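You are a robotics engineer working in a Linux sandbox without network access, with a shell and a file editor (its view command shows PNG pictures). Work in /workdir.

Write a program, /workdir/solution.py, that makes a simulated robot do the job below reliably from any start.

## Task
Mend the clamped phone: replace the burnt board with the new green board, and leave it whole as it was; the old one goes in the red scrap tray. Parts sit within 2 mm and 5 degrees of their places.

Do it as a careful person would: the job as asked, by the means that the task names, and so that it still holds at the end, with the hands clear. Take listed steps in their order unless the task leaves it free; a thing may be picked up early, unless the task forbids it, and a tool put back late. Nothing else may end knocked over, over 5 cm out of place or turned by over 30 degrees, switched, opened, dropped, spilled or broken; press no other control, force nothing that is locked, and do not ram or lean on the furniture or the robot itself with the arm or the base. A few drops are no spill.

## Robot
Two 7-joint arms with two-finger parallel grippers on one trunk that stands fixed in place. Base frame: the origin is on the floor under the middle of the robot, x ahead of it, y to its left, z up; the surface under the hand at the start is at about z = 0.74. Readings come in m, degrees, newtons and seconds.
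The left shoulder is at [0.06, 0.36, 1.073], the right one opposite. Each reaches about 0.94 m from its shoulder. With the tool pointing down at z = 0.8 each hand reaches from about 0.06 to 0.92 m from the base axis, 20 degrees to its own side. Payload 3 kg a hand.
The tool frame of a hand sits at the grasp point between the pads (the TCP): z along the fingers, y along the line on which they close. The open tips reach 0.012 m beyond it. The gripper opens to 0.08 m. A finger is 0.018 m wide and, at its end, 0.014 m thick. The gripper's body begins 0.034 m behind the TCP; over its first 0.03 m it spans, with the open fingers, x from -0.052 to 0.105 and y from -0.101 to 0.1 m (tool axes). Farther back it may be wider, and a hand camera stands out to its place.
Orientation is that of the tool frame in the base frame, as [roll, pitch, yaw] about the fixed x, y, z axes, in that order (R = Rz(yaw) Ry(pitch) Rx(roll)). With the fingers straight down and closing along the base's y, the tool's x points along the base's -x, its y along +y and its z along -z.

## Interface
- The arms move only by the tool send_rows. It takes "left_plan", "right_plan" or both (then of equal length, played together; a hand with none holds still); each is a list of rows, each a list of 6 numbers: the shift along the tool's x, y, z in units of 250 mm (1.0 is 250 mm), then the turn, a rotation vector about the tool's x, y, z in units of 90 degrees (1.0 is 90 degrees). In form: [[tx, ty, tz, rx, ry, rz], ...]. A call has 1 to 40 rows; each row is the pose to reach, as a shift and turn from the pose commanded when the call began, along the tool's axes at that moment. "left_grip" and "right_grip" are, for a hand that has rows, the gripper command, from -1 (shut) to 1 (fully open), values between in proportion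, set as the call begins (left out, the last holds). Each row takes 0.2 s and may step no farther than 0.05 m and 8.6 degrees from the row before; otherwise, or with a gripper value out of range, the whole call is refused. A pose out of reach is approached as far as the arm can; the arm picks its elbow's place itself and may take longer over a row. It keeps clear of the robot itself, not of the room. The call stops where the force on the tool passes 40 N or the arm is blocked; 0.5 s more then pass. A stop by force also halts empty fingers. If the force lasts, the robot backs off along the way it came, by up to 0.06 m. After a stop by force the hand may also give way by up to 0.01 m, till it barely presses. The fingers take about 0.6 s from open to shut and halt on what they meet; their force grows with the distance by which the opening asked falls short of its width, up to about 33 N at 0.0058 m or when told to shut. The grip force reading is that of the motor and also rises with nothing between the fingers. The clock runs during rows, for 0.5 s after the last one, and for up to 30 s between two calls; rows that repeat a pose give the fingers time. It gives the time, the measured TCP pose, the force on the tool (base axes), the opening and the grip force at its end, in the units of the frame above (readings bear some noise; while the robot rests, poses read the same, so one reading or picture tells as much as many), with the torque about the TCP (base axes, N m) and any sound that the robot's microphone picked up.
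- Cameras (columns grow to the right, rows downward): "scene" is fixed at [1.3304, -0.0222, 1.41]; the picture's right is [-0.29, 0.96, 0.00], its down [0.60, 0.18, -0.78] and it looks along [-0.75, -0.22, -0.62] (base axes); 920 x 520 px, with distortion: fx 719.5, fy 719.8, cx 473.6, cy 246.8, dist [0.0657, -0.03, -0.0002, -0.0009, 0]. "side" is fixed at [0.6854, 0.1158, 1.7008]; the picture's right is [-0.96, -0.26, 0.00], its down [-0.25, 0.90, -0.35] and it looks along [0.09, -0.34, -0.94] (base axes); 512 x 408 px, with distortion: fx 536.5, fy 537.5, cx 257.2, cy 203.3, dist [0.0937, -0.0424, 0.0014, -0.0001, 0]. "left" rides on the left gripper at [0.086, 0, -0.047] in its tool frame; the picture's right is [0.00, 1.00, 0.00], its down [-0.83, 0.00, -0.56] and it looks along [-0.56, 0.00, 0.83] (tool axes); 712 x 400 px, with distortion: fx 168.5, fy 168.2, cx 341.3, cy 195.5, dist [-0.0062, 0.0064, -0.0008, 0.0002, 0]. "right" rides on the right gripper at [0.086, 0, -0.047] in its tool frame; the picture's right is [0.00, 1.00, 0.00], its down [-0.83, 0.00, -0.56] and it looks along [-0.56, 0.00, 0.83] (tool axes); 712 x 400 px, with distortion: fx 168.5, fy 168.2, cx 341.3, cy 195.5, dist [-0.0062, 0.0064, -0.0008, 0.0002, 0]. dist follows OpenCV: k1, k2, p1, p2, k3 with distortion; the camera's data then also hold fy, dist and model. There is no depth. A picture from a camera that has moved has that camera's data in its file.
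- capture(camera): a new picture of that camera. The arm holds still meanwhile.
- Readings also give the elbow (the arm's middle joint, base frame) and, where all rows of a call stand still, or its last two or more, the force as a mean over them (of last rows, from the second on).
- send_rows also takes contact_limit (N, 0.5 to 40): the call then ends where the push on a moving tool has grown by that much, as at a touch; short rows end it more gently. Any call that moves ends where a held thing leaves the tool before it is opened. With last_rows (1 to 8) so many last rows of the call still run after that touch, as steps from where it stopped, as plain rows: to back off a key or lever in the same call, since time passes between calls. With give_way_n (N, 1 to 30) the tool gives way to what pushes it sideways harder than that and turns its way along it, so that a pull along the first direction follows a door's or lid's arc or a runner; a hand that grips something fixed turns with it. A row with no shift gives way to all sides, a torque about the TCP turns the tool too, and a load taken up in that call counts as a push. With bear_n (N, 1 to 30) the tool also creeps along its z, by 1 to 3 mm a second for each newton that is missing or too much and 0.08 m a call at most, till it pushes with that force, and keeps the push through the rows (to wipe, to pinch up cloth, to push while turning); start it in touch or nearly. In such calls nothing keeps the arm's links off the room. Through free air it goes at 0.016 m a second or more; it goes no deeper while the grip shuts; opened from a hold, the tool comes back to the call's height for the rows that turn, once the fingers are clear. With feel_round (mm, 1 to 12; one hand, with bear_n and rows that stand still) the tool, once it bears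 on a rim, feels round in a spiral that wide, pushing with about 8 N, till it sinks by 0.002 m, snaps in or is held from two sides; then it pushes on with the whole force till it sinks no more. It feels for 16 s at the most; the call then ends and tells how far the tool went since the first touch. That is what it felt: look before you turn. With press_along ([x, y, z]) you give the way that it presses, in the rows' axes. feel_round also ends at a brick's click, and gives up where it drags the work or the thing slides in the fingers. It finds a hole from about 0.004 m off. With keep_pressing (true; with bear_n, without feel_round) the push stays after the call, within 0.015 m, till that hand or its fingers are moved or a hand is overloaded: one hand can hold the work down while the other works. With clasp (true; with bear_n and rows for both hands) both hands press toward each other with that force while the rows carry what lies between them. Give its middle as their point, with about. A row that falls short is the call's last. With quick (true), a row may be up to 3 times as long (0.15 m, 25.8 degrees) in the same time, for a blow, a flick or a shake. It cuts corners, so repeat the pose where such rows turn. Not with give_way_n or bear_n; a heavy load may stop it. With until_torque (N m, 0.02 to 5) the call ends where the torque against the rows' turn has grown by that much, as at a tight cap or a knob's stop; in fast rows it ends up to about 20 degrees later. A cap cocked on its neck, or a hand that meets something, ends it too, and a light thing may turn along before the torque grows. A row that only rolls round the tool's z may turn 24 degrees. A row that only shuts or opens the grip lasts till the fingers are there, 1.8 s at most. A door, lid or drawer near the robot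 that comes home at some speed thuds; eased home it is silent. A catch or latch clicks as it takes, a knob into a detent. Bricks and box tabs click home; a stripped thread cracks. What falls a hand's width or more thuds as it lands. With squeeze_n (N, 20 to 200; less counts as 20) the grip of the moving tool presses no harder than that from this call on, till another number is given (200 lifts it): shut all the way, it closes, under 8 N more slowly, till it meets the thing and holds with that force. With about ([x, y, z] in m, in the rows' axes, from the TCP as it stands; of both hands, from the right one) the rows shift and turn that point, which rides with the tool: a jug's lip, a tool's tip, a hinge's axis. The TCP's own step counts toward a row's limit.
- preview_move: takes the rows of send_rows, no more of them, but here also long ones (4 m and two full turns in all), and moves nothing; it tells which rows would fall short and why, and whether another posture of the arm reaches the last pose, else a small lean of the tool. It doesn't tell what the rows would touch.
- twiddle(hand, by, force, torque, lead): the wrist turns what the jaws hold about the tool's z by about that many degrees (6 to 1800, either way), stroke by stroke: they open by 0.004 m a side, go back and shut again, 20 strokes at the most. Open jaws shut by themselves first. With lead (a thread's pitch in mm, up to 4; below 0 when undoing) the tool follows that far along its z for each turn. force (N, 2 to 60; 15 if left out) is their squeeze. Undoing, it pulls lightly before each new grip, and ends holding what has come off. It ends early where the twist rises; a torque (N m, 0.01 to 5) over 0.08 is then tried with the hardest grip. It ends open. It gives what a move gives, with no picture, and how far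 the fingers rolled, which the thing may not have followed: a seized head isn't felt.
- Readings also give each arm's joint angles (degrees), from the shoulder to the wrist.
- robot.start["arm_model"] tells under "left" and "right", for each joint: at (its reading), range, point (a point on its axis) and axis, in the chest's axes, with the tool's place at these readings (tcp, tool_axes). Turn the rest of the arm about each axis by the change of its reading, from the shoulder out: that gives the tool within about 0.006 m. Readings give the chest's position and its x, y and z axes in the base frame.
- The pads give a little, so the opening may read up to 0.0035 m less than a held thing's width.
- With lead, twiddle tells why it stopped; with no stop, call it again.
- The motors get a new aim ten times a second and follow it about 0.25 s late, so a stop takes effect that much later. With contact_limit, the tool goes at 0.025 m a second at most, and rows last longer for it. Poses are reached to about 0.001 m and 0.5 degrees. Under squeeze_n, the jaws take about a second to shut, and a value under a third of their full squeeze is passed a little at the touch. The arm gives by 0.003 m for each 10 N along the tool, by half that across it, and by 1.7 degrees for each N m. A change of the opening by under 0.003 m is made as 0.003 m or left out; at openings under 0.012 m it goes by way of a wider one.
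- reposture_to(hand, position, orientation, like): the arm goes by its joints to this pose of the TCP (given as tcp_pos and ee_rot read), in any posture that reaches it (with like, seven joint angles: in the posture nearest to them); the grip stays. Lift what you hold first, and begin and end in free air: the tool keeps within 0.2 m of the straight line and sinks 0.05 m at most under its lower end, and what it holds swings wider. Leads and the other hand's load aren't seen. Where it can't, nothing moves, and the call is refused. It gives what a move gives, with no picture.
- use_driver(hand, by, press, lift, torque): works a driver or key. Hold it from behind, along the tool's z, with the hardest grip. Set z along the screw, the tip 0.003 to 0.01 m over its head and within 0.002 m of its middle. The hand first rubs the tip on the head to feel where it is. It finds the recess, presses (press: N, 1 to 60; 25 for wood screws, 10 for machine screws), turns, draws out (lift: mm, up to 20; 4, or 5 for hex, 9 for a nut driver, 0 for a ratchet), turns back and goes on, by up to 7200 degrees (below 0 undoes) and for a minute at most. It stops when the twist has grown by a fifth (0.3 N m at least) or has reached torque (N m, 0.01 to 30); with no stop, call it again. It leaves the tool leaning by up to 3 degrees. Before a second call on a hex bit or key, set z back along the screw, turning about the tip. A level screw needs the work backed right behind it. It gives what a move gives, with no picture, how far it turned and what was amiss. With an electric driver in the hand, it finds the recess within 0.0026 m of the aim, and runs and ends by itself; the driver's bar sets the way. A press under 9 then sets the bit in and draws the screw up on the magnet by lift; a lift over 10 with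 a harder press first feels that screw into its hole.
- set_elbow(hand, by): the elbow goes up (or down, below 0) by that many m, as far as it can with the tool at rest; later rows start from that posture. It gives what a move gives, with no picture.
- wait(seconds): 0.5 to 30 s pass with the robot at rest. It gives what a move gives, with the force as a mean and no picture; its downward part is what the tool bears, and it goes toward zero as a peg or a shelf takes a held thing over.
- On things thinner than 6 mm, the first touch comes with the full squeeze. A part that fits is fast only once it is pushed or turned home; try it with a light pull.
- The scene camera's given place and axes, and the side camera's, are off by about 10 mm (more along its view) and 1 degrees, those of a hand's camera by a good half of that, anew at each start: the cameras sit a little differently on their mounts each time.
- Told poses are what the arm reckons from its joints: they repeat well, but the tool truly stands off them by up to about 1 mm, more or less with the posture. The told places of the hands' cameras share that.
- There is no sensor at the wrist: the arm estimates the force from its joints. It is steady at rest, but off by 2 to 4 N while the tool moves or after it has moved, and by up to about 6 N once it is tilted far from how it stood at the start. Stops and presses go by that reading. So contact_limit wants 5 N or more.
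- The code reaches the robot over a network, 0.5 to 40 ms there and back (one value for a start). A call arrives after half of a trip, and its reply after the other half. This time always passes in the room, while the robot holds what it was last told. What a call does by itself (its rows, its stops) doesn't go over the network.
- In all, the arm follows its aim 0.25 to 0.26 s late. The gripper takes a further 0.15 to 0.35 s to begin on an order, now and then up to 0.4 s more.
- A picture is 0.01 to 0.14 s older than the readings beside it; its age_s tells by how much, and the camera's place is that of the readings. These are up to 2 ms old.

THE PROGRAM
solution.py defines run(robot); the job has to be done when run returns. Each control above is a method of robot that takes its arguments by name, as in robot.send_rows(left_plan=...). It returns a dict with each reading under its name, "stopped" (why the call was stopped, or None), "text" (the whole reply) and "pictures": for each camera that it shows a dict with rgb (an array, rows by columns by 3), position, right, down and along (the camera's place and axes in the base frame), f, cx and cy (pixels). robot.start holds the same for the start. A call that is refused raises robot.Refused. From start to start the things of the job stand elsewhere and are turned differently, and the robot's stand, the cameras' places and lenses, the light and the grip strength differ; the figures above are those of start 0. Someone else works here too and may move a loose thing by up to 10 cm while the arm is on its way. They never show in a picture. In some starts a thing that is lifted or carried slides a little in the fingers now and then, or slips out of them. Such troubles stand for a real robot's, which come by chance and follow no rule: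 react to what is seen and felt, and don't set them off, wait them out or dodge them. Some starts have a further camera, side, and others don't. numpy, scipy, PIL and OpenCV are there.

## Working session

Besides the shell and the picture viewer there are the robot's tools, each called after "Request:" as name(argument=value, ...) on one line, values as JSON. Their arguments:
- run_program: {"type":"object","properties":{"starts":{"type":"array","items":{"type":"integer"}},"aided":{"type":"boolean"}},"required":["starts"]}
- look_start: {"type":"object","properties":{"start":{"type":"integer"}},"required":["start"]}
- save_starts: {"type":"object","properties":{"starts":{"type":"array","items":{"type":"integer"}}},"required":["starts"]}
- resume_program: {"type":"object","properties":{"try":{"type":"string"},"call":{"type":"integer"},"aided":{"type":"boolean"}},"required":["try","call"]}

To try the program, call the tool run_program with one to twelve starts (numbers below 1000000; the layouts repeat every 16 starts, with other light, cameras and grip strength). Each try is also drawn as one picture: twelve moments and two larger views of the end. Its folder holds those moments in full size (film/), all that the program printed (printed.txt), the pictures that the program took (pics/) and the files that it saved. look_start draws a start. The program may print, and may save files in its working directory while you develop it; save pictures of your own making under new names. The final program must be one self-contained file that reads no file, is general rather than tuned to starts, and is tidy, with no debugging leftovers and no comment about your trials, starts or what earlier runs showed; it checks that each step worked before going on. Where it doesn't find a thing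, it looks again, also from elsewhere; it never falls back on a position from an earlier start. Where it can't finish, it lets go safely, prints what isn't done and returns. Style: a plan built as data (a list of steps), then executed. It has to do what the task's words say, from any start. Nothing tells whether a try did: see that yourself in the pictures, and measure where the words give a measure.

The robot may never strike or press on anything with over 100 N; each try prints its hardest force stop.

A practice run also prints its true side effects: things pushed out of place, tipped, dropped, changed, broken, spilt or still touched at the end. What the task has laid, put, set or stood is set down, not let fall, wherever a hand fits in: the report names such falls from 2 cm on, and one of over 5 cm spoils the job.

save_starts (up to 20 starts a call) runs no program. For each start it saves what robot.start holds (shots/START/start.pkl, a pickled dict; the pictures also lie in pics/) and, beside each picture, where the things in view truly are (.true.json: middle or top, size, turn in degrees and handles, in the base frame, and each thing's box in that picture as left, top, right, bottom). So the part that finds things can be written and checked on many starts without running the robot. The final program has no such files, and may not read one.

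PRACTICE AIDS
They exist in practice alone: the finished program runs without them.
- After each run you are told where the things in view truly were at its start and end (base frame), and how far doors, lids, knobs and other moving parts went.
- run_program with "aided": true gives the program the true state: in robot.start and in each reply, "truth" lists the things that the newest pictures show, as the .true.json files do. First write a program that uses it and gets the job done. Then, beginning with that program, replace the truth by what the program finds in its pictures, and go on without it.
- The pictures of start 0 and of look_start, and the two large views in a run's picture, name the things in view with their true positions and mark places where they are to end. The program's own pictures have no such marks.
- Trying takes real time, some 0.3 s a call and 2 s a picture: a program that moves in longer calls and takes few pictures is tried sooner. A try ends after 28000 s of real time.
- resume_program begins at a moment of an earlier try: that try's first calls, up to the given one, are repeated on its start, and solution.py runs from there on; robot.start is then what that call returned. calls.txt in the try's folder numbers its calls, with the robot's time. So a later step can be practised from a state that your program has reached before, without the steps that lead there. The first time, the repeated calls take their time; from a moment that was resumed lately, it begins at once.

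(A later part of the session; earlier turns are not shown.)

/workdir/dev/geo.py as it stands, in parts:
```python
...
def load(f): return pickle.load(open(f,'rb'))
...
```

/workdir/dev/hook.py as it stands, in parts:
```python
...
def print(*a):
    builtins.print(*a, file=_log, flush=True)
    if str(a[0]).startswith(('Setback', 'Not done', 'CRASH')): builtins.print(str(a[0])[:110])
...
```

```bash
cd /workdir && cat src/i_job.py
```

```text
# ------------------------------------------------------------------ the work

def hold_for(part, x=0.0, higher=0.0):
    """The part's pose in the tool's frame when it is taken squarely by its long sides."""
    return inverse(shift(x * MM, 0, (part.grip + higher + TIP) * MM) @ OVER)


class Job:
    def __init__(self, robot):
        self.robot = robot
        self.arm = self.bench = self.part = self.hold = self.view = None
        self.latched = True

    # -------------------------------------------------------------- getting about

    def outline(self, opening):
        points = [BODY, fingers(opening), fingers(self.arm.opening)]
        if self.part:
            points.append(place_points(self.hold, self.part.underside))
        return np.vstack(points)

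    def travel(self, goal, opening=None, clearance=0.012):
        """Goes to the goal or, if it lies low, to above it."""
        points = self.outline(opening or self.arm.opening)
        route = self.bench.route(self.arm.aim, goal, points, clearance)
        if distance(self.arm.aim, route[0]) > 0.004:
            self.arm.move(route[0])
        self.arm.move(*route, opening=opening)

    def look_at(self, place, back=0.03, height=0.055):
        tool = level(place, heading(self.bench.vice)) @ shift(-back, 0, height) @ OVER
        self.travel(self.arm.drawn_in(tool))
        self.view = self.arm.look()
        return self.view

    # -------------------------------------------------------------- taking stock

    def find_phone_from_afar(self):
        results = []
        for name in ("scene", "side"):
            if name in self.robot.start["pictures"]:
                picture = self.robot.capture(camera=name)["pictures"][name]
                plane = shift(0.6, 0, TABLE + 0.05)
                results += search(PHONE.sketch, View(picture, Camera(picture)), [plane], 0.45, AROUND, keep=1)
                likeness, face = max(results, key=lambda result: result[0])
                if likeness > 0.8:
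                    break
        if likeness < 0.6:
            raise Setback("the phone is not in view")
        return lying(PHONE, face)

    def survey(self):
        phone = self.find_phone_from_afar()
        hand, other = ("right", "left") if phone[1, 3] < 0 else ("left", "right")
        if self.arm is None:
            idle, self.arm = Arm(self.robot, other), Arm(self.robot, hand)
            idle.move(frame(idle.aim[:3, :3], (*(SHOULDERS[other] + (0.35, 0)), idle.aim[2, 3])), pace=0.04)
        arm, views, sightings = self.arm, [], []
        arm.camera.mount = np.eye(4)

        def sight(tool, radius, turns):
            arm.move(arm.drawn_in(tool, 0.77), opening=0.03)
            views.append(arm.look())
            pose, score = find_phone(views[-1], phone, radius, turns)
            if score < SURE:
                raise Setback("the phone is not where it seemed to be")
            sightings.append(pose)

        sight(arm.drawn_in(phone @ shift(-0.02, 0, 0.18) @ OVER, arm.stretch(phone) - 0.1), 0.07, range(-20, 21, 5))
        phone = level(sightings[0][:3, 3], heading(sightings[0]))
        for degrees in (0, 60, 120, 180):
            sight(phone @ shift(z=0.125) @ turn("z", degrees) @ OVER, 0.035, (-4, 0, 4))
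        arm.move(arm.drawn_in(phone @ shift(z=0.125) @ turn("z", 90) @ OVER, 0.77))
        phone, score = calibrate(views, sightings)

        touch = phone @ shift(-0.02, 0, (PHONE.face + TIP) * MM) @ OVER
        arm.move(raised(touch, 0.07))
        arm.move(raised(touch, 0.025))
        if not arm.push(raised(touch, -0.025), contact_limit=6) or abs(arm.pose[2, 3] - touch[2, 3]) > 0.023:
            raise Setback("the fingers did not meet the cover")
        height = arm.pose[2, 3] - (PHONE.face + TIP) * MM
        sightings = [fit(PHONE.drawing, phone, [view], FREE, (1.5, 1.5))[0] for view in views]
        phone, score = calibrate(views, sightings, height)
        arm.move(raised(arm.aim, 0.02))
        for back in (0.04, 0.0):
            arm.move(phone @ shift(-back, 0, 0.085) @ OVER)
            views.append(arm.look())
        phone, score = fit(PHONE.drawing, phone, views, FIXED_HEIGHT, (2.5, 1.5, 1.5), calibrate=True)
        if score < SURE:
            raise Setback("the pictures of the phone do not agree")

        self.bench = Bench(level(phone[:3, 3], heading(phone)))
        self.bench.where = {part: self.bench.seat(part) for part in (BURNT, SCREEN, KEYPAD, COVER)}
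        for thing in (TRAY, NEW):
            pose, score = hunt(self.bench, thing, views[0], views[0].tool[:3, 3], 0.2)
            self.bench.where[thing] = pose if score > SURE else self.seek(thing)

    def check_vice(self, view):
        solids = self.bench.solids() + ([self.part.solid(view.tool @ self.hold)] if self.part else [])
        vice, score = fit(VICE.drawing, self.bench.vice, [view], FIXED_HEIGHT, (4, 2.5, 1.5, 1.5), solids)
        if score > SURE:
            step = vice @ inverse(self.bench.vice)
            for part in PARTS:
                if self.bench.seated(part):
                    self.bench.where[part] = step @ self.bench.where[part]
            self.bench.vice = vice

    def locate(self, thing):
        """Looks closely at a thing where it was last seen, or else searches for it."""
        guess = self.bench.where.get(thing)
        if guess is not None:
            view = self.look_at(guess[:3, 3])
            if distance(guess, self.bench.vice) < 0.08:
                self.check_vice(view)
            pose, score = measure(self.bench, thing, self.bench.where[thing], [view])
        if guess is None or score < SURE:
            pose = self.seek(thing)
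        self.bench.where[thing] = pose
        return pose

    def seek(self, thing):
        last = self.bench.where.pop(thing, self.bench.vice)
        for x, y, height in ((0, 0, 0.12), (0, 0.1, 0.16), (0.12, 0.1, 0.16), (0, -0.1, 0.16), (0, 0.25, 0.2)):
            centre = at_height(level(last[:3, 3], heading(self.bench.vice)), self.bench.vice[2, 3]) @ shift(x, y, 0)
            far = self.look_at(centre[:3, 3], 0.0, height)
            pose, score = hunt(self.bench, thing, far, centre[:3, 3], 0.17)
            if score > 0.35:
                pose, score = measure(self.bench, thing, pose, [far, self.look_at(pose[:3, 3])])
                if score > SURE:
                    return pose
        raise Setback(f"the {thing.name} is not to be seen")

    # -------------------------------------------------------------- handling

    def choose_grasp(self, part, pose):
        options = []
        for flip, x, room, higher in product((0, 180), (0, 8, -8, 16, -16), (7, 4, 2.5), (0, 0.6)):
            hold = turn("z", flip) @ hold_for(part, x, higher)
            tool, opening = pose @ inverse(hold), (part.size[1] + 2 * room) * MM
            tips = np.vstack([fingers(opening), fingers((part.size[1] + 4) * MM)])
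            if self.bench.gap(tool, tips, [part], MM) > -0.9 * MM and self.bench.gap(tool, BODY, [part]) > 0.5 * MM:
                options.append((angle(tool, self.bench.vice @ OVER) / 20 + abs(x) / 4 + (7 - room) + higher, hold, opening))
        for _, hold, opening in sorted(options, key=lambda option: option[0])[:60:3]:
            tool = pose @ inverse(hold)
            if self.arm.reaches(raised(tool, 0.04), tool):
                return hold, opening
        raise Setback(f"the fingers can't get at the {part.name}")

    def take(self, part):
        arm, bench = self.arm, self.bench
        pose, first = bench.where[part], self.view
        hold, opening = self.choose_grasp(part, pose)
        self.travel(pose @ inverse(hold), opening, 0.007)
        view = arm.look()
        checked, score = measure(bench, part, pose, [view], (2.5, 1.5))
        if score < 0.35 or distance(checked, pose) > 0.004:
            raise Setback(f"the {part.name} has moved")
        pose, _ = measure(bench, part, pose, [first, view], (1.5, 1.5))
        if bench.seated(part, pose):
            pose = level((*pose[:2, 3], bench.seat(part)[2, 3]), heading(pose))
        tool = pose @ inverse(hold)
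        on_floor = bench.gap(tool, fingers(opening), [part]) < 1.6 * MM and not bench.seated(part, pose)
        arm.move(tool @ shift(z=-0.008), pace=0.015)
        arm.push(tool @ shift(z=1.5 * MM * on_floor), contact_limit=10)
        if difference(tool, arm.pose)[2] < -0.002:
            arm.move(arm.aim @ shift(z=-0.015))
            raise Setback(f"the fingers met something beside the {part.name}")
        if on_floor:
            arm.push(at_height(tool, arm.pose[2, 3] + 0.2 * MM))
        arm.grip(0)
        if abs(arm.opening / MM - part.size[1] + 1) > 2.5:
            arm.grip(opening)
            arm.move(arm.aim @ shift(z=-0.015))
            raise Setback(f"the fingers missed the {part.name}")
        hold = inverse(arm.pose) @ pose
        hold[1, 3] = 0
        self.part, self.hold = part, hold
        if part is COVER and self.latched:
            self.unlatch()
        del bench.where[part]
        arm.move(raised(arm.aim, 0.012), pace=0.003)
        self.travel(arm.aim, clearance=0.014)
        self.check_hold()

    def unlatch(self):
        """Rocks the cover under a light pull, which frees it without lifting the vice."""
        start = self.arm.aim
        for pull, degrees in ((3, 1), (3, 2), (4, 3), (5, 4), (6, 5), (7, 6)):
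            for way in (1, -1):
                self.arm.push(raised(start, pull * MM) @ turn("y", way * degrees))
                if "pop" in self.arm.heard:
                    self.latched = False
                    self.arm.push(raised(start, pull * MM))
                    return
        self.arm.push(start)
        self.release()
        raise Setback("the cover's catch holds")

    def check_hold(self):
        """Makes sure that the part is still in the fingers and notes how it sits there."""
        part = self.part
        if self.arm.opening < (part.size[1] - 4) * MM:
            self.part = None
            raise Setback(f"the {part.name} has slipped out of the fingers")
        self.view = self.arm.look()
        hold, score = in_hand(part, self.hold, self.view)
        moved = place_points(hold, part.underside) - place_points(self.hold, part.underside)
        if score > 0.4 and np.linalg.norm(moved, axis=1).max() > 2.2 * MM:
            self.hold = hold

    def carry(self, pose, clearance=0.014):
        """Brings the held part over a pose."""
        self.travel(pose @ inverse(self.hold), clearance=clearance)
        self.check_hold()

    def release(self, room=4.0):
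        arm, part = self.arm, self.part
        self.bench.where[part] = arm.pose @ self.hold
        arm.push(at_height(arm.aim, arm.pose[2, 3]))
        arm.grip((part.size[1] + 2 * room) * MM)
        self.part = None
        arm.move(raised(arm.aim, 0.016), pace=0.008)

    def set_down(self):
        part, arm = self.part, self.arm
        for spot in self.bench.free_spots(part):
            tool = spot @ inverse(self.hold)
            if arm.stretch(tool) < 0.74 and self.bench.gap(tool, BODY, margin=0.006) > 0.003:
                break
        else:
            raise Setback(f"there is no room for the {part.name}")
        self.carry(spot)
        tool = spot @ inverse(self.hold)
        arm.move(raised(tool, 0.02), pace=0.015)
        arm.push(raised(tool, -0.002), contact_limit=10)
        if arm.pose[2, 3] > tool[2, 3] + 0.003:
            raise Setback(f"something lies where the {part.name} should go")
        self.release()
        return spot

    def insert(self):
        part, arm = self.part, self.arm
        self.carry(self.bench.seat(part))
        self.check_vice(self.view)
        tool = self.bench.seat(part) @ inverse(self.hold)
        arm.move(self.bench.above(tool, place_points(self.hold, part.underside), 0.003), pace=0.006)
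        arm.push(raised(tool, -0.002), pace=0.002, contact_limit=20)
        proud = (2.3 if part is COVER else 1.2) * MM
        for radius in (1.5, 2.5):
            if arm.pose[2, 3] - tool[2, 3] > proud:
                spiral = [shift(*(radius * MM * k / 16 * np.array([math.cos(k * np.pi / 4), math.sin(k * np.pi / 4)])))
                          @ arm.aim for k in range(1, 17)]
                arm.play(spiral + [arm.aim] * 2)
        self.release()

    # -------------------------------------------------------------- the steps

    def lay_aside(self, part):
        if not self.part:
            self.locate(part)
            self.take(part)
        spot = self.set_down()
        if distance(self.locate(part), spot) > 0.01:
            raise Setback(f"the {part.name} does not lie where it was put")

    def in_tray(self, pose):
        local = inverse(self.bench.where[TRAY]) @ pose
        corners = abs(place_points(local, BURNT.underside))
        return corners[:, 0].max() < 0.074 and corners[:, 1].max() < 0.037 and corners[:, 2].max() < 0.012

    def scrap(self, part):
        arm, bench = self.arm, self.bench
        if not self.part:
            if self.in_tray(self.locate(part)):
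                return
            self.take(part)

        def bed():
            tray = bench.where[TRAY] @ shift(z=0.004)
            return min((tray, tray @ turn("z", 180)), key=lambda pose: angle(pose, arm.aim @ self.hold))

        self.carry(bed())
        tray, score = fit(TRAY.drawing, bench.where[TRAY], [self.view], FIXED_HEIGHT, solids=[part.solid(arm.pose @ self.hold)])
        if score < SURE:
            self.locate(TRAY)
            raise Setback("the tray has moved")
        bench.where[TRAY] = tray
        tool = bed() @ inverse(self.hold)
        tool = raised(tool, 1.5 * MM - bench.gap(tool, self.outline(arm.opening + 0.006), margin=0.002))
        arm.move(at_height(tool, arm.aim[2, 3]))
        arm.push(tool, contact_limit=10)
        self.release(2.5)
        bench.where[part] = bed_pose = at_height(bench.where[part], tray[2, 3] + 0.004)
        if not self.in_tray(self.locate(part)):
            raise Setback(f"the {part.name} is not in the tray")

    def install(self, part):
        proud = 1.2 * MM if part is COVER else 0.0
        if not self.part:
            if self.bench.seated(part, self.locate(part), proud):
                return
            self.take(part)
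        self.insert()
        if not self.bench.seated(part, self.locate(part), proud):
            raise Setback(f"the {part.name} is not in its seat")

    def press_home(self, part):
        arm = self.arm
        tool = self.bench.seat(part) @ shift(-0.004, 0, (part.size[2] + TIP) * MM) @ OVER
        self.travel(tool, 0.038, 0.006)
        arm.move(raised(tool, 0.005))
        rest = arm.force
        arm.push(raised(tool, -0.002))
        while "snap" not in arm.heard and arm.force[2] - rest[2] < 42 and arm.aim[2, 3] > tool[2, 3] - 0.03:
            sideways = (arm.force - rest)[:2] * 0.15 * MM
            if arm.push(shift(*sideways, -0.002) @ arm.aim):
                break
        snapped = "snap" in arm.heard
        arm.move(raised(tool, 0.015), pace=0.008)
        if not snapped:
            raise Setback("the cover has not snapped in")
        self.latched = True
        self.locate(part)

    def withdraw(self):
        self.arm.move(raised(self.arm.aim, 0.05))
        self.arm.move(self.arm.drawn_in(raised(self.arm.aim, 0.08), 0.55))

    def regroup(self):
        """Gets the hand free after a setback."""
        arm = self.arm
        if self.part and arm.opening < (self.part.size[1] - 4) * MM:
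            self.part = None
        if self.bench:
            arm.halted = False
            self.travel(arm.aim)


@dataclass
class Step:
    title: str
    action: object
    part: Thing = None


PLAN = [
    Step("find the phone, the new board and the tray", Job.survey),
    Step("take the cover off", Job.lay_aside, COVER),
    Step("take the keypad out", Job.lay_aside, KEYPAD),
    Step("take the screen out", Job.lay_aside, SCREEN),
    Step("put the burnt board in the scrap tray", Job.scrap, BURNT),
    Step("fit the new board", Job.install, NEW),
    Step("fit the screen", Job.install, SCREEN),
    Step("fit the keypad", Job.install, KEYPAD),
    Step("put the cover on", Job.install, COVER),
    Step("press the cover home", Job.press_home, COVER),
    Step("take the hand away", Job.withdraw),
]
ATTEMPTS = 5


def carry_out(job, step):
    for attempt in range(ATTEMPTS):
        try:
            if attempt:
                job.regroup()
            step.action(job, *([step.part] if step.part else []))
            print(f"Done: {step.title}")
            return True
        except (Setback, job.robot.Refused) as setback:
            print(f"Setback ({step.title}): {setback}")
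    return False


def run(robot):
    job = Job(robot)
    for number, step in enumerate(PLAN):
        if not carry_out(job, step):
            print("Not done: " + "; ".join(left.title for left in PLAN[number:]))
            return
```

```bash
cd /workdir && cat dev/hook.py dev/v.py dev/drops.py t.py dev/mont.py dev/quiet.py; ls runs
```

```text
# ---- dev instrumentation
import builtins, pickle, traceback, time as _time
_log = open('log.txt', 'w'); _S = dict(n=0, job=None, truth=None, t=0, calls=0)
def print(*a):
    builtins.print(*a, file=_log, flush=True)
    if str(a[0]).startswith(('Setback', 'Not done', 'CRASH')): builtins.print(str(a[0])[:110])
def _v(a, b):
    d = difference(a, b); return ' '.join(f'{x:.1f}' for x in np.r_[d[:3] * 1000, np.degrees(d[3:])])
def _p(p): return 'None' if p is None else f'[{p[0,3]*1000:.1f} {p[1,3]*1000:.1f} {p[2,3]*1000:.1f} h{heading(p):.1f} t{tilt(p):.1f}]'
_NAMES = {'front cover': 'front cover', 'keypad': 'keypad', 'screen': 'small screen', 'burnt board': 'burnt board', 'new board': 'new green board', 'scrap tray': 'red scrap tray'}
def _truth(thing):
    for t in _S['truth'] or []:
        if t['name'] == _NAMES[thing.name]: return f"TRUE {t['centre']} foot {t['foot_top_z']} h{(t['yaw']+90)%360-180:.0f} t{t['tilt']}"
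    return ''
class _Robot:
    def __init__(s, r): s.r = r; s.start = r.start; s.Refused = r.Refused
    def __getattr__(s, name):
        def call(**kw):
            reply = getattr(s.r, name)(**kw); _S['calls'] += 1
            if name == 'capture': _S['truth'] = reply.get('truth')
            _S['t'] = reply.get('time', _S['t'])
            return reply
        return call
def _wrap(owner, name, after):
    old = owner[name] if isinstance(owner, dict) else getattr(owner, name)
    def new(*a, **k):
        r = old(*a, **k); after(r, *a, **k); return r
    if isinstance(owner, dict): owner[name] = new
    else: setattr(owner, name, new)
def _look(v, arm):
    _S['n'] += 1; job = _S['job']; v.name = f"v{_S['n']:03d}"
    st = dict(picture=v.picture, tool=v.tool, opening=v.opening, mount=arm.camera.mount, grey=arm.camera.grey, truth=_S['truth'],
              part=job.part and job.part.name, hold=job.hold, vice=job.bench and job.bench.vice,
              where=job.bench and {k.name: p for k, p in job.bench.where.items()})
    pickle.dump(st, open(v.name + '.pkl', 'wb')); print(f"  look {v.name} call {_S['calls']} t {_S['t']}", _p(v.tool))
_wrap(Arm, 'look', _look)
_wrap(Arm, 'play', lambda r, arm, poses, opening=None, **k: print(f"    play {len(poses)} to", _p(poses[-1]), 'e', _v(poses[-1], arm.pose), 'F', arm.force, 'w', arm.opening, r or '', arm.heard))
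_g = globals()
_wrap(_g, 'find_phone', lambda r, *a: print('  find_phone', _p(r[0]), round(r[1], 2)))
_wrap(_g, 'calibrate', lambda r, views, *a: print('  calibrate', _p(r[0]), round(r[1], 2), 'mount', _v(np.eye(4), views[0].camera.mount)))
_wrap(_g, 'in_hand', lambda r, part, hold, view: print('  in_hand', part.name, _v(hold, r[0]), round(r[1], 2), _p(view.tool @ r[0]), _truth(part)))
_wrap(_g, 'hunt', lambda r, bench, thing, *a: print('  hunt', thing.name, _p(r[0]), round(r[1], 2), _truth(thing)))
_wrap(_g, 'measure', lambda r, bench, thing, guess, views, *a: print('   measure', thing.name, len(views), _p(r[0]), round(r[1], 2), 'seat', _v(bench.seat(thing), r[0]) if distance(bench.seat(thing), r[0]) < .02 else '', _truth(thing)))
_wrap(Job, 'check_vice', lambda r, job, view: print('  vice', _p(job.bench.vice)))
_wrap(Job, '__init__', lambda r, job, robot: _S.update(job=job))
_run = run
def run(robot):
    t = _time.time()
    try: _run(_Robot(robot))
    except Exception: print('CRASH ' + traceback.format_exc()[-100:]); print(traceback.format_exc())
    print('real', round(_time.time() - t), 'cpu', round(_time.process_time()))
import pickle, glob, json, sys, os
for _f in sorted(glob.glob('/workdir/src/[a-e]_*.py')): exec(open(_f).read())
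np.set_printoptions(suppress=True,precision=2,linewidth=150)
def loadv(f,cam):
    d=pickle.load(open(f,'rb')); v=View(d,cam,frame(d['R'],d['tcp']),d['w']); v.name=os.path.basename(f)[:-4]; v.truth=d.get('truth'); return v
def startcam(n,c='right'):
    return Camera(pickle.load(open(f'/workdir/shots/{n}/start.pkl','rb'))['pictures'][c])
def show(p): return f'{p[:3,3]*1000} h{heading(p):.2f} t{tilt(p):.2f}'
def panel(v,pose,hx=68,hy=32,res=0.1,z=0,drawing=None):
    X,Y=np.meshgrid(np.arange(-hx,hx,res),np.arange(hy,-hy,-res))
    uv=v.project(place_points(pose,np.stack([X,Y,np.full_like(X,z)],-1)*MM)).astype(np.float32)
    im=cv2.remap(v.rgb,uv,None,cv2.INTER_CUBIC); im=np.ascontiguousarray((np.clip(im/1.7,0,1)**0.8*255).astype(np.uint8)[:,:,::-1])
    for k in range(-300,301,10):
        x=int(round((k+hx)/res)); y=int(round((hy-k)/res))
        cv2.putText(im,str(k),(x-10,14),0,0.4,(0,255,255),1); cv2.putText(im,str(k),(2,y+4),0,0.4,(0,255,255),1)
        for j in range(-300,301,10): cv2.circle(im,(x,int(round((hy-j)/res))),1,(0,0,255),-1)
    return im
def cam0():
    cam=startcam(0); cam.mount=np.load('/workdir/dev/mount0.npy'); return cam
def k0(cam,pat): return [loadv(f,cam) for f in sorted(glob.glob('/workdir/runs/012_start0/k_'+pat+'.pkl'))]
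def measure(name,outline,z,ch,look,pose,vs,when=FACE,reach=3,freez=True):
    off=0;dz=0
    out=[]
    for fz in ((False,True) if freez else (False,)):
      off=0;dz=0
      for it in range(4):
        def E(o,d): return edges((outline[0]+o*outline[1],outline[1]),z+d,ch,look,when)
        A=[];b=[];w=[]
        for v in vs:
            m=match(v,E(off,dz),pose,reach if it<2 else 1.5)
            if not m: continue
            r=m.misses(pose,v.camera.mount); p0=m.edges.point.copy()
            m.edges.point=p0+m.edges.out*1e-4; r1=m.misses(pose,v.camera.mount)
            m.edges.point=p0+UP*1e-4; r2=m.misses(pose,v.camera.mount)
            A.append(np.c_[r1-r,r2-r]*10); b.append(r); w.append(m.strength)
        if not A: print(name,'unseen'); return
        A=np.vstack(A);b=np.concatenate(b);w=np.concatenate(w); x=np.zeros(2)
        for k in range(5):
            ww=w/(1+((b+A@x)/(1.0 if it<2 else .5))**2); x=-np.linalg.solve(A.T@(ww[:,None]*A)+np.diag([1e-3,0.3 if fz else 1e9]),A.T@(ww*b))
        off+=x[0];dz+=x[1]
      base=np.mean(np.einsum('ij,ij->i',outline[0],outline[1]))
      out.append(f'at {base+off:6.2f} z {z+dz:6.2f} rms {np.sqrt((w*(b+A@x)**2).sum()/(w.sum()+1e-9)):.2f} s {w.mean():.2f} n {len(w)}')
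    print(f'{name:14s}',' | '.join(out))
def mrect(name,x0,x1,h,z,ch,look,pose,vs,c=3,**kw):
    measure(name+' x0',line((x0,-h+c),(x0,h-c),(-1,0)),z,ch,look,pose,vs,**kw)
    measure(name+' x1',line((x1,-h+c),(x1,h-c),(1,0)),z,ch,look,pose,vs,**kw)
    measure(name+' y',joined([line((x0+c,s*h),(x1-c,s*h),(0,s)) for s in (-1,1)]),z,ch,look,pose,vs,**kw)
def overlay(v,items,crop=None,sc=2):
    im=cv2.resize((np.clip(v.rgb/1.7,0,1)**0.8*255).astype(np.uint8)[:,:,::-1],None,fx=sc,fy=sc,interpolation=cv2.INTER_CUBIC)
    for drawing,pose,*sol in items:
        m=match(v,drawing,pose,1.5,*sol)
        if not m: continue
        px=v.project(place_points(pose,m.edges.point)); r=m.misses(pose,v.camera.mount)
        for p,e,s in zip(px,r,m.strength):
            cv2.circle(im,tuple(np.round(((p+.5)*sc-.5)*4).astype(int)),4,(0,255,0) if s>.5 and abs(e)<.8 else (0,0,255),-1,cv2.LINE_AA,2)
    if crop: im=im[crop[1]*sc:crop[3]*sc,crop[0]*sc:crop[2]*sc]
    im=np.ascontiguousarray(im); cv2.putText(im,getattr(v,'name',''),(4,14),0,.5,(0,255,255),1); return im
def grid(ims,cols,out='/workdir/v.png'):
    ims=list(ims)
    while len(ims)%cols: ims.append(np.zeros_like(ims[0]))
    cv2.imwrite(out,np.vstack([np.hstack(ims[i:i+cols]) for i in range(0,len(ims),cols)]))
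def dstr(a,b):
    d=difference(a,b); return ' '.join(f'{x:5.1f}' for x in np.r_[d[:3]*1000,np.degrees(d[3:])])
RUNS={**{n:f'/workdir/runs/007_start{n}' for n in (1,2,3,4)},**{n:f'/workdir/runs/008_start{n}' for n in (5,6,7,8,9,10,11,12,13,14,15)}}
for _f in sorted(glob.glob('/workdir/src/[f-h]_*.py')): exec(open(_f).read().replace('def measure(','def measure_('))
THINGS={t.name:t for t in PARTS+(TRAY,)}
def lv(run,n):
    d=pickle.load(open(glob.glob(f'/workdir/runs/{run}*/v{n:03d}.pkl')[0],'rb')); cam=Camera.__new__(Camera); cam.mount=d['mount']; cam.grey=d['grey']
    v=View(d['picture'],cam,d['tool'],d['opening']); v.name=f'{run} v{n}'; v.d=d; v.truth=d['truth']
    if d['vice'] is not None:
        v.bench=Bench(d['vice']); v.bench.where={THINGS[k]:p for k,p in d['where'].items()}
    return v

# ---- dev: drop every part once and photograph it
import zlib
_rng = np.random.default_rng(int(_time.time()*1000) % 2**31)
def _drop(job, part, goal):
    arm, bench = job.arm, job.bench
    try:
        job.locate(part); job.take(part)
    except Setback as e:
        print('skip', part.name, e); job.regroup(); return
    seat = bench.seat(part)
    a, b = (seat, bench.vice @ shift(*goal)) if part is not NEW else (arm.aim @ job.hold, seat)
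    b = frame(seat[:3, :3], b[:3, 3])
    if part in (COVER, KEYPAD, SCREEN) and _rng.random() < 0.5:
        a, b = b, a
        job.travel(between(a, b, 0.2) @ inverse(job.hold), clearance=0.014)
    L = np.linalg.norm((a[:3, 3] - b[:3, 3])[:2])
    d = _rng.uniform(0.02, 0.055) if _rng.random() < 0.75 else _rng.uniform(0, min(L, 0.2))
    if part is BURNT and _rng.random() < 0.5: d = _rng.uniform(0.06, 0.2)
    inward = distance(b, seat) < 1e-6
    share = (1 - d / L - 0.015 / L) if inward else (d / L - 0.015 / L)
    share = float(np.clip(share, 0, 0.98))
    hold = job.hold
    job.travel(at_height(between(a, b, share), seat[2, 3] + (0.0 if inward else 0.0)) @ inverse(hold), clearance=0.014)
    z = max(arm.aim[2, 3], bench.above(seat @ inverse(hold), job.outline(arm.opening), 0.014)[2, 3])
    arm.move(at_height(arm.aim, z))
    way = (b[:3, 3] - a[:3, 3]) * (1, 1, 0) / L
    rows = [shift(*(way * 0.02 * k)) @ arm.aim for k in (1, 2, 3)]
    rows = [arm.drawn_in(r, 0.795) for r in rows]
    arm.play(rows + [rows[-1]], 0.07)
    job.part = None
    lost = arm.pose @ hold
    print('DROP', part.name, 'd', round(d, 3), 'inward', inward)
    centre = np.array([*lost[:2, 3], bench.vice[2, 3]])
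    n0 = _S['n'] + 1
    job.look_at(centre, 0.0, 0.12); job.look_at(centre + (-0.06, 0, 0), 0.06, 0.1)
    t = [t for t in _S['truth'] if t['name'] == _NAMES[part.name]]
    print('SAMPLE', part.name, n0, _truth(part))
    if t:
        t = t[0]; c = np.array(t['centre'])
        job.look_at(c); job.look_at(c, 0.07, 0.045)
        P = level((c[0], c[1], t['foot_top_z'][1] - part.size[2] * MM), t['yaw'] - 90)
        if distance(P, seat) > 0.03: bench.where[part] = P
PLAN[1:] = [Step('drop', lambda job, p=p, g=g: _drop(job, p, g)) for p, g in (
    (COVER, (0.21, 0.14, 0)), (KEYPAD, (0.15, 0.12, 0)), (SCREEN, (0.1, 0.09, 0)), (BURNT, (0, 0.205, 0)), (NEW, None))]
ATTEMPTS = 1
exec(open('/workdir/dev/v.py').read())
import time
NAMES={'front cover':'front cover','keypad':'keypad','screen':'small screen','burnt board':'burnt board','new board':'new green board'}
cases=[('018_start0',(11,12),COVER),('018_start0',(18,19),KEYPAD),('018_start0',(25,26),SCREEN),('018_start0',(32,33),BURNT),('018_start1',(11,12),COVER),('018_start1',(18,19),KEYPAD),('018_start1',(25,26),SCREEN),('015_start5',(31,33),NEW),('015_start11',(26,27),BURNT),('016_start27',(15,16),KEYPAD)]
for run,ns,part in cases:
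    vs=[lv(run,n) for n in ns]; b=vs[0].bench; b.where.pop(part,None)
    t=[t for t in vs[1].truth+vs[0].truth if t['name']==NAMES[part.name]][0]; c=np.array(t['centre'])
    print(run,ns,part.name,t['centre'],t['yaw']-90,t['tilt']); t0=time.time()
    centre=vs[0].tool[:3,3]
    res=[]
    for face in part.faces:
        planes=[level((*centre[:2],b.vice[2,3]+z*MM),0) for z in (-3,10,24,38)]
        cands=sum([face.search(v,planes,0.13,range(0,360,10),3) for v in vs],[])
        for pose,l0 in cands:
            p,l1=face.settle(pose,vs)
            q,s=fit(part.drawing,p,vs,spread(6,6,6,8,8,8),(5,3,2,1.5),b.solids([part]))
            l2=part.likeness(q,vs)
            mid=lambda q:np.linalg.norm(place_points(q,np.array([0,0,part.size[2]/2*MM]))-c)*1000
            res.append((s*l2,f'   l0 {l0:.2f} e{mid(pose):3.0f} | l1 {l1:.2f} e{mid(p):3.0f} t{tilt(p):3.0f} | s {s:.2f} l2 {l2:.2f} e{mid(q):5.1f} t{tilt(q):.0f} h{heading(q):.0f}'))
    for _,r in sorted(res,reverse=True)[:6]: print(r)
    print('   time',round(time.time()-t0,1))
import sys, cv2, numpy as np
# mont.py out cols scale x0 y0 x1 y1 files...
out=sys.argv[1]; cols=int(sys.argv[2]); sc=float(sys.argv[3]); x0,y0,x1,y1=map(int,sys.argv[4:8])
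ims=[]
for f in sys.argv[8:]:
    im=cv2.imread(f)[y0:y1,x0:x1]
    im=cv2.resize(im,None,fx=sc,fy=sc,interpolation=cv2.INTER_CUBIC if sc>1 else cv2.INTER_AREA)
    cv2.putText(im,f.split('/')[-1][:-4],(5,20),0,0.6,(0,255,255),2); ims.append(im)
while len(ims)%cols: ims.append(np.zeros_like(ims[0]))
cv2.imwrite(out,np.vstack([np.hstack(ims[i:i+cols]) for i in range(0,len(ims),cols)]))
import builtins
_log=open('log.txt','w')
def print(*a): builtins.print(*a,file=_log,flush=True)
002_start0
003_start0
004_start0
005_start0
006_start0
007_start1
007_start2
007_start3
007_start4
008_start10
008_start11
008_start12
008_start13
008_start14
008_start15
008_start18
008_start5
008_start6
008_start7
008_start8
008_start9
009_start18
010_start18
011_start0
012_start0
013_start0
014_start9
015_start10
015_start11
015_start13
015_start15
015_start2
015_start5
015_start6
015_start7
016_start16
016_start17
016_start19
016_start20
016_start21
016_start22
016_start24
016_start27
016_start28
016_start30
017_start6
018_start0
018_start1
018_start3
019_start3
020_start3
021_start17
021_start18
021_start20
021_start3
021_start7
021_start9
022_start17
022_start18
022_start3
```

View /workdir/start0/pics/000_scene.png

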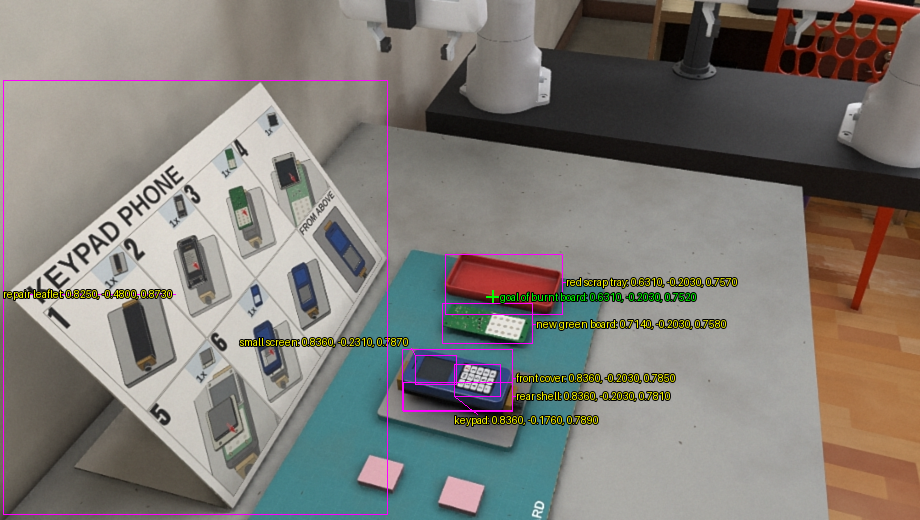

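```bash
cd /workdir && grep -n -A6 "^KEYPAD" old/src1/e_parts.py; python - <<'E'
import json,glob
for t in json.load(open(glob.glob('/workdir/shots/0/pics/*scene*.true.json')[0])): print(t) if isinstance(t,dict) else print(t)
E
grep -n "measure keypad" runs/015_start2/log.txt runs/016_start16/log.txt | head -20; grep -n "look" runs/015_start2/log.txt | head -60 | awk '{printf "%s %s | ", $3, $10}'
```

```text
56:KEYPAD = Thing(
57-    "keypad", (54, 46, 7),
58-    key_grid() + slab(rectangle(-23.3, 17.3, 18.65, 3), 2, 4.8, "light", DARKER, 0.5)
59-    + slab(rectangle(-27, 27, 23, 4), 0, 2, "white", BRIGHTER, 0.5),
60-    [(-30, 30, -26, 26, (0.7, 0.8, 0.8)), (-27, 27, -23, 23, WHITE), (-23.5, 17.5, -19, 19, DARK)]
61-    + [(x - 3.3, x + 3.3, y - 5.2, y + 5.2, WHITE) for x in np.arange(-2, 3) * 7.6 - 3 for y in (-11.35, 0, 11.35)],
62-    face=4, seat=shift(27.5 * MM, 0, 37.3 * MM), grip=0.5)
time_s
things
runs/015_start2/log.txt:77:   measure keypad 1 [835.7 -175.8 785.0 h90.1 t0.0] 0.9 seat -0.5 -0.0 -0.4 0.0 -0.0 0.1 TRUE [0.836, -0.175, 0.789] foot [0.785, 0.792] h90 t0
runs/015_start2/log.txt:80:   measure keypad 1 [835.6 -175.5 784.9 h90.1 t0.0] 0.77 seat -0.2 0.2 -0.5 0.0 -0.0 0.1 TRUE [0.836, -0.175, 0.789] foot [0.785, 0.792] h90 t0
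runs/015_start2/log.txt:81:   measure keypad 2 [835.6 -175.9 784.7 h90.1 t0.0] 0.82 seat -0.6 0.1 -0.7 0.0 -0.0 0.1 TRUE [0.836, -0.175, 0.789] foot [0.785, 0.792] h90 t0
runs/015_start2/log.txt:101:   measure keypad 1 [725.4 -112.6 747.6 h90.0 t2.2] 0.88 seat  TRUE [0.726, -0.112, 0.751] foot [0.748, 0.755] h90 t0
runs/015_start2/log.txt:221:   measure keypad 1 [725.5 -112.6 747.7 h90.0 t0.0] 0.85 seat  TRUE [0.726, -0.112, 0.751] foot [0.748, 0.755] h90 t0
runs/015_start2/log.txt:224:   measure keypad 1 [725.3 -112.7 748.0 h90.2 t0.0] 0.85 seat  TRUE [0.726, -0.112, 0.751] foot [0.748, 0.755] h90 t0
runs/015_start2/log.txt:225:   measure keypad 2 [725.4 -112.5 748.1 h90.1 t0.0] 0.84 seat  TRUE [0.726, -0.112, 0.751] foot [0.748, 0.755] h90 t0
runs/015_start2/log.txt:247:   measure keypad 1 [835.0 -175.4 785.2 h89.9 t0.0] 0.91 seat 0.0 0.5 -0.2 0.0 -0.0 -0.1 TRUE [0.836, -0.175, 0.789] foot [0.785, 0.792] h90 t0
runs/016_start16/log.txt:77:   measure keypad 1 [836.7 -174.0 785.6 h90.6 t0.0] 0.86 seat 0.1 -0.4 -0.4 0.0 -0.0 0.6 TRUE [0.837, -0.175, 0.789] foot [0.785, 0.792] h91 t0
runs/016_start16/log.txt:80:   measure keypad 1 [836.7 -173.7 786.2 h90.6 t0.0] 0.72 seat 0.3 -0.4 0.2 0.0 -0.0 0.6 TRUE [0.837, -0.175, 0.789] foot [0.785, 0.792] h91 t0
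runs/016_start16/log.txt:81:   measure keypad 2 [836.7 -173.7 786.2 h90.6 t0.0] 0.78 seat 0.3 -0.4 0.2 0.0 -0.0 0.6 TRUE [0.837, -0.175, 0.789] foot [0.785, 0.792] h91 t0
runs/016_start16/log.txt:101:   measure keypad 1 [726.3 -113.5 748.4 h90.2 t0.0] 0.86 seat  TRUE [0.726, -0.114, 0.751] foot [0.748, 0.755] h90 t0
runs/016_start16/log.txt:243:   measure keypad 1 [726.3 -113.5 748.4 h90.2 t0.0] 0.83 seat  TRUE [0.726, -0.114, 0.751] foot [0.748, 0.755] h90 t0
runs/016_start16/log.txt:246:   measure keypad 1 [726.2 -112.6 748.8 h90.1 t0.0] 0.77 seat  TRUE [0.726, -0.114, 0.751] foot [0.748, 0.755] h90 t0
runs/016_start16/log.txt:247:   measure keypad 2 [726.3 -113.6 748.2 h90.1 t0.0] 0.78 seat  TRUE [0.726, -0.114, 0.751] foot [0.748, 0.755] h90 t0
runs/016_start16/log.txt:270:   measure keypad 1 [836.5 -174.6 786.0 h90.3 t0.0] 0.9 seat -0.4 -0.3 0.0 0.0 -0.0 0.3 TRUE [0.837, -0.175, 0.789] foot [0.785, 0.792] h90 t0
v001 927.0 | v002 873.1 | v003 873.2 | v004 873.5 | v005 873.1 | v006 832.7 | v007 833.6 | v008 833.1 | v009 811.5 | v010 821.5 | v011 795.5 | v012 795.1 | v013 840.6 | v014 811.4 | v015 816.5 | v016 793.2 | v017 803.6 | v018 840.7 | v019 808.7 | v020 816.6 | v021 793.5 | v022 803.0 | v023 837.5 | v024 804.9 | v025 815.0 | v026 793.8 | v027 808.3 | v028 811.3 | v029 786.4 | v030 793.6 | v031 814.6 | v032 836.7 | v033 802.4 | v034 784.8 | v035 793.1 | v036 816.3 | v037 839.7 | v038 803.3 | v039 785.3 | v040 792.2 | v041 815.2 | v042 840.5 | v043 794.6 | v044 785.2 | v045 795.7 | v046 821.3 | v047 833.5 | v048 833.9 | 
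```

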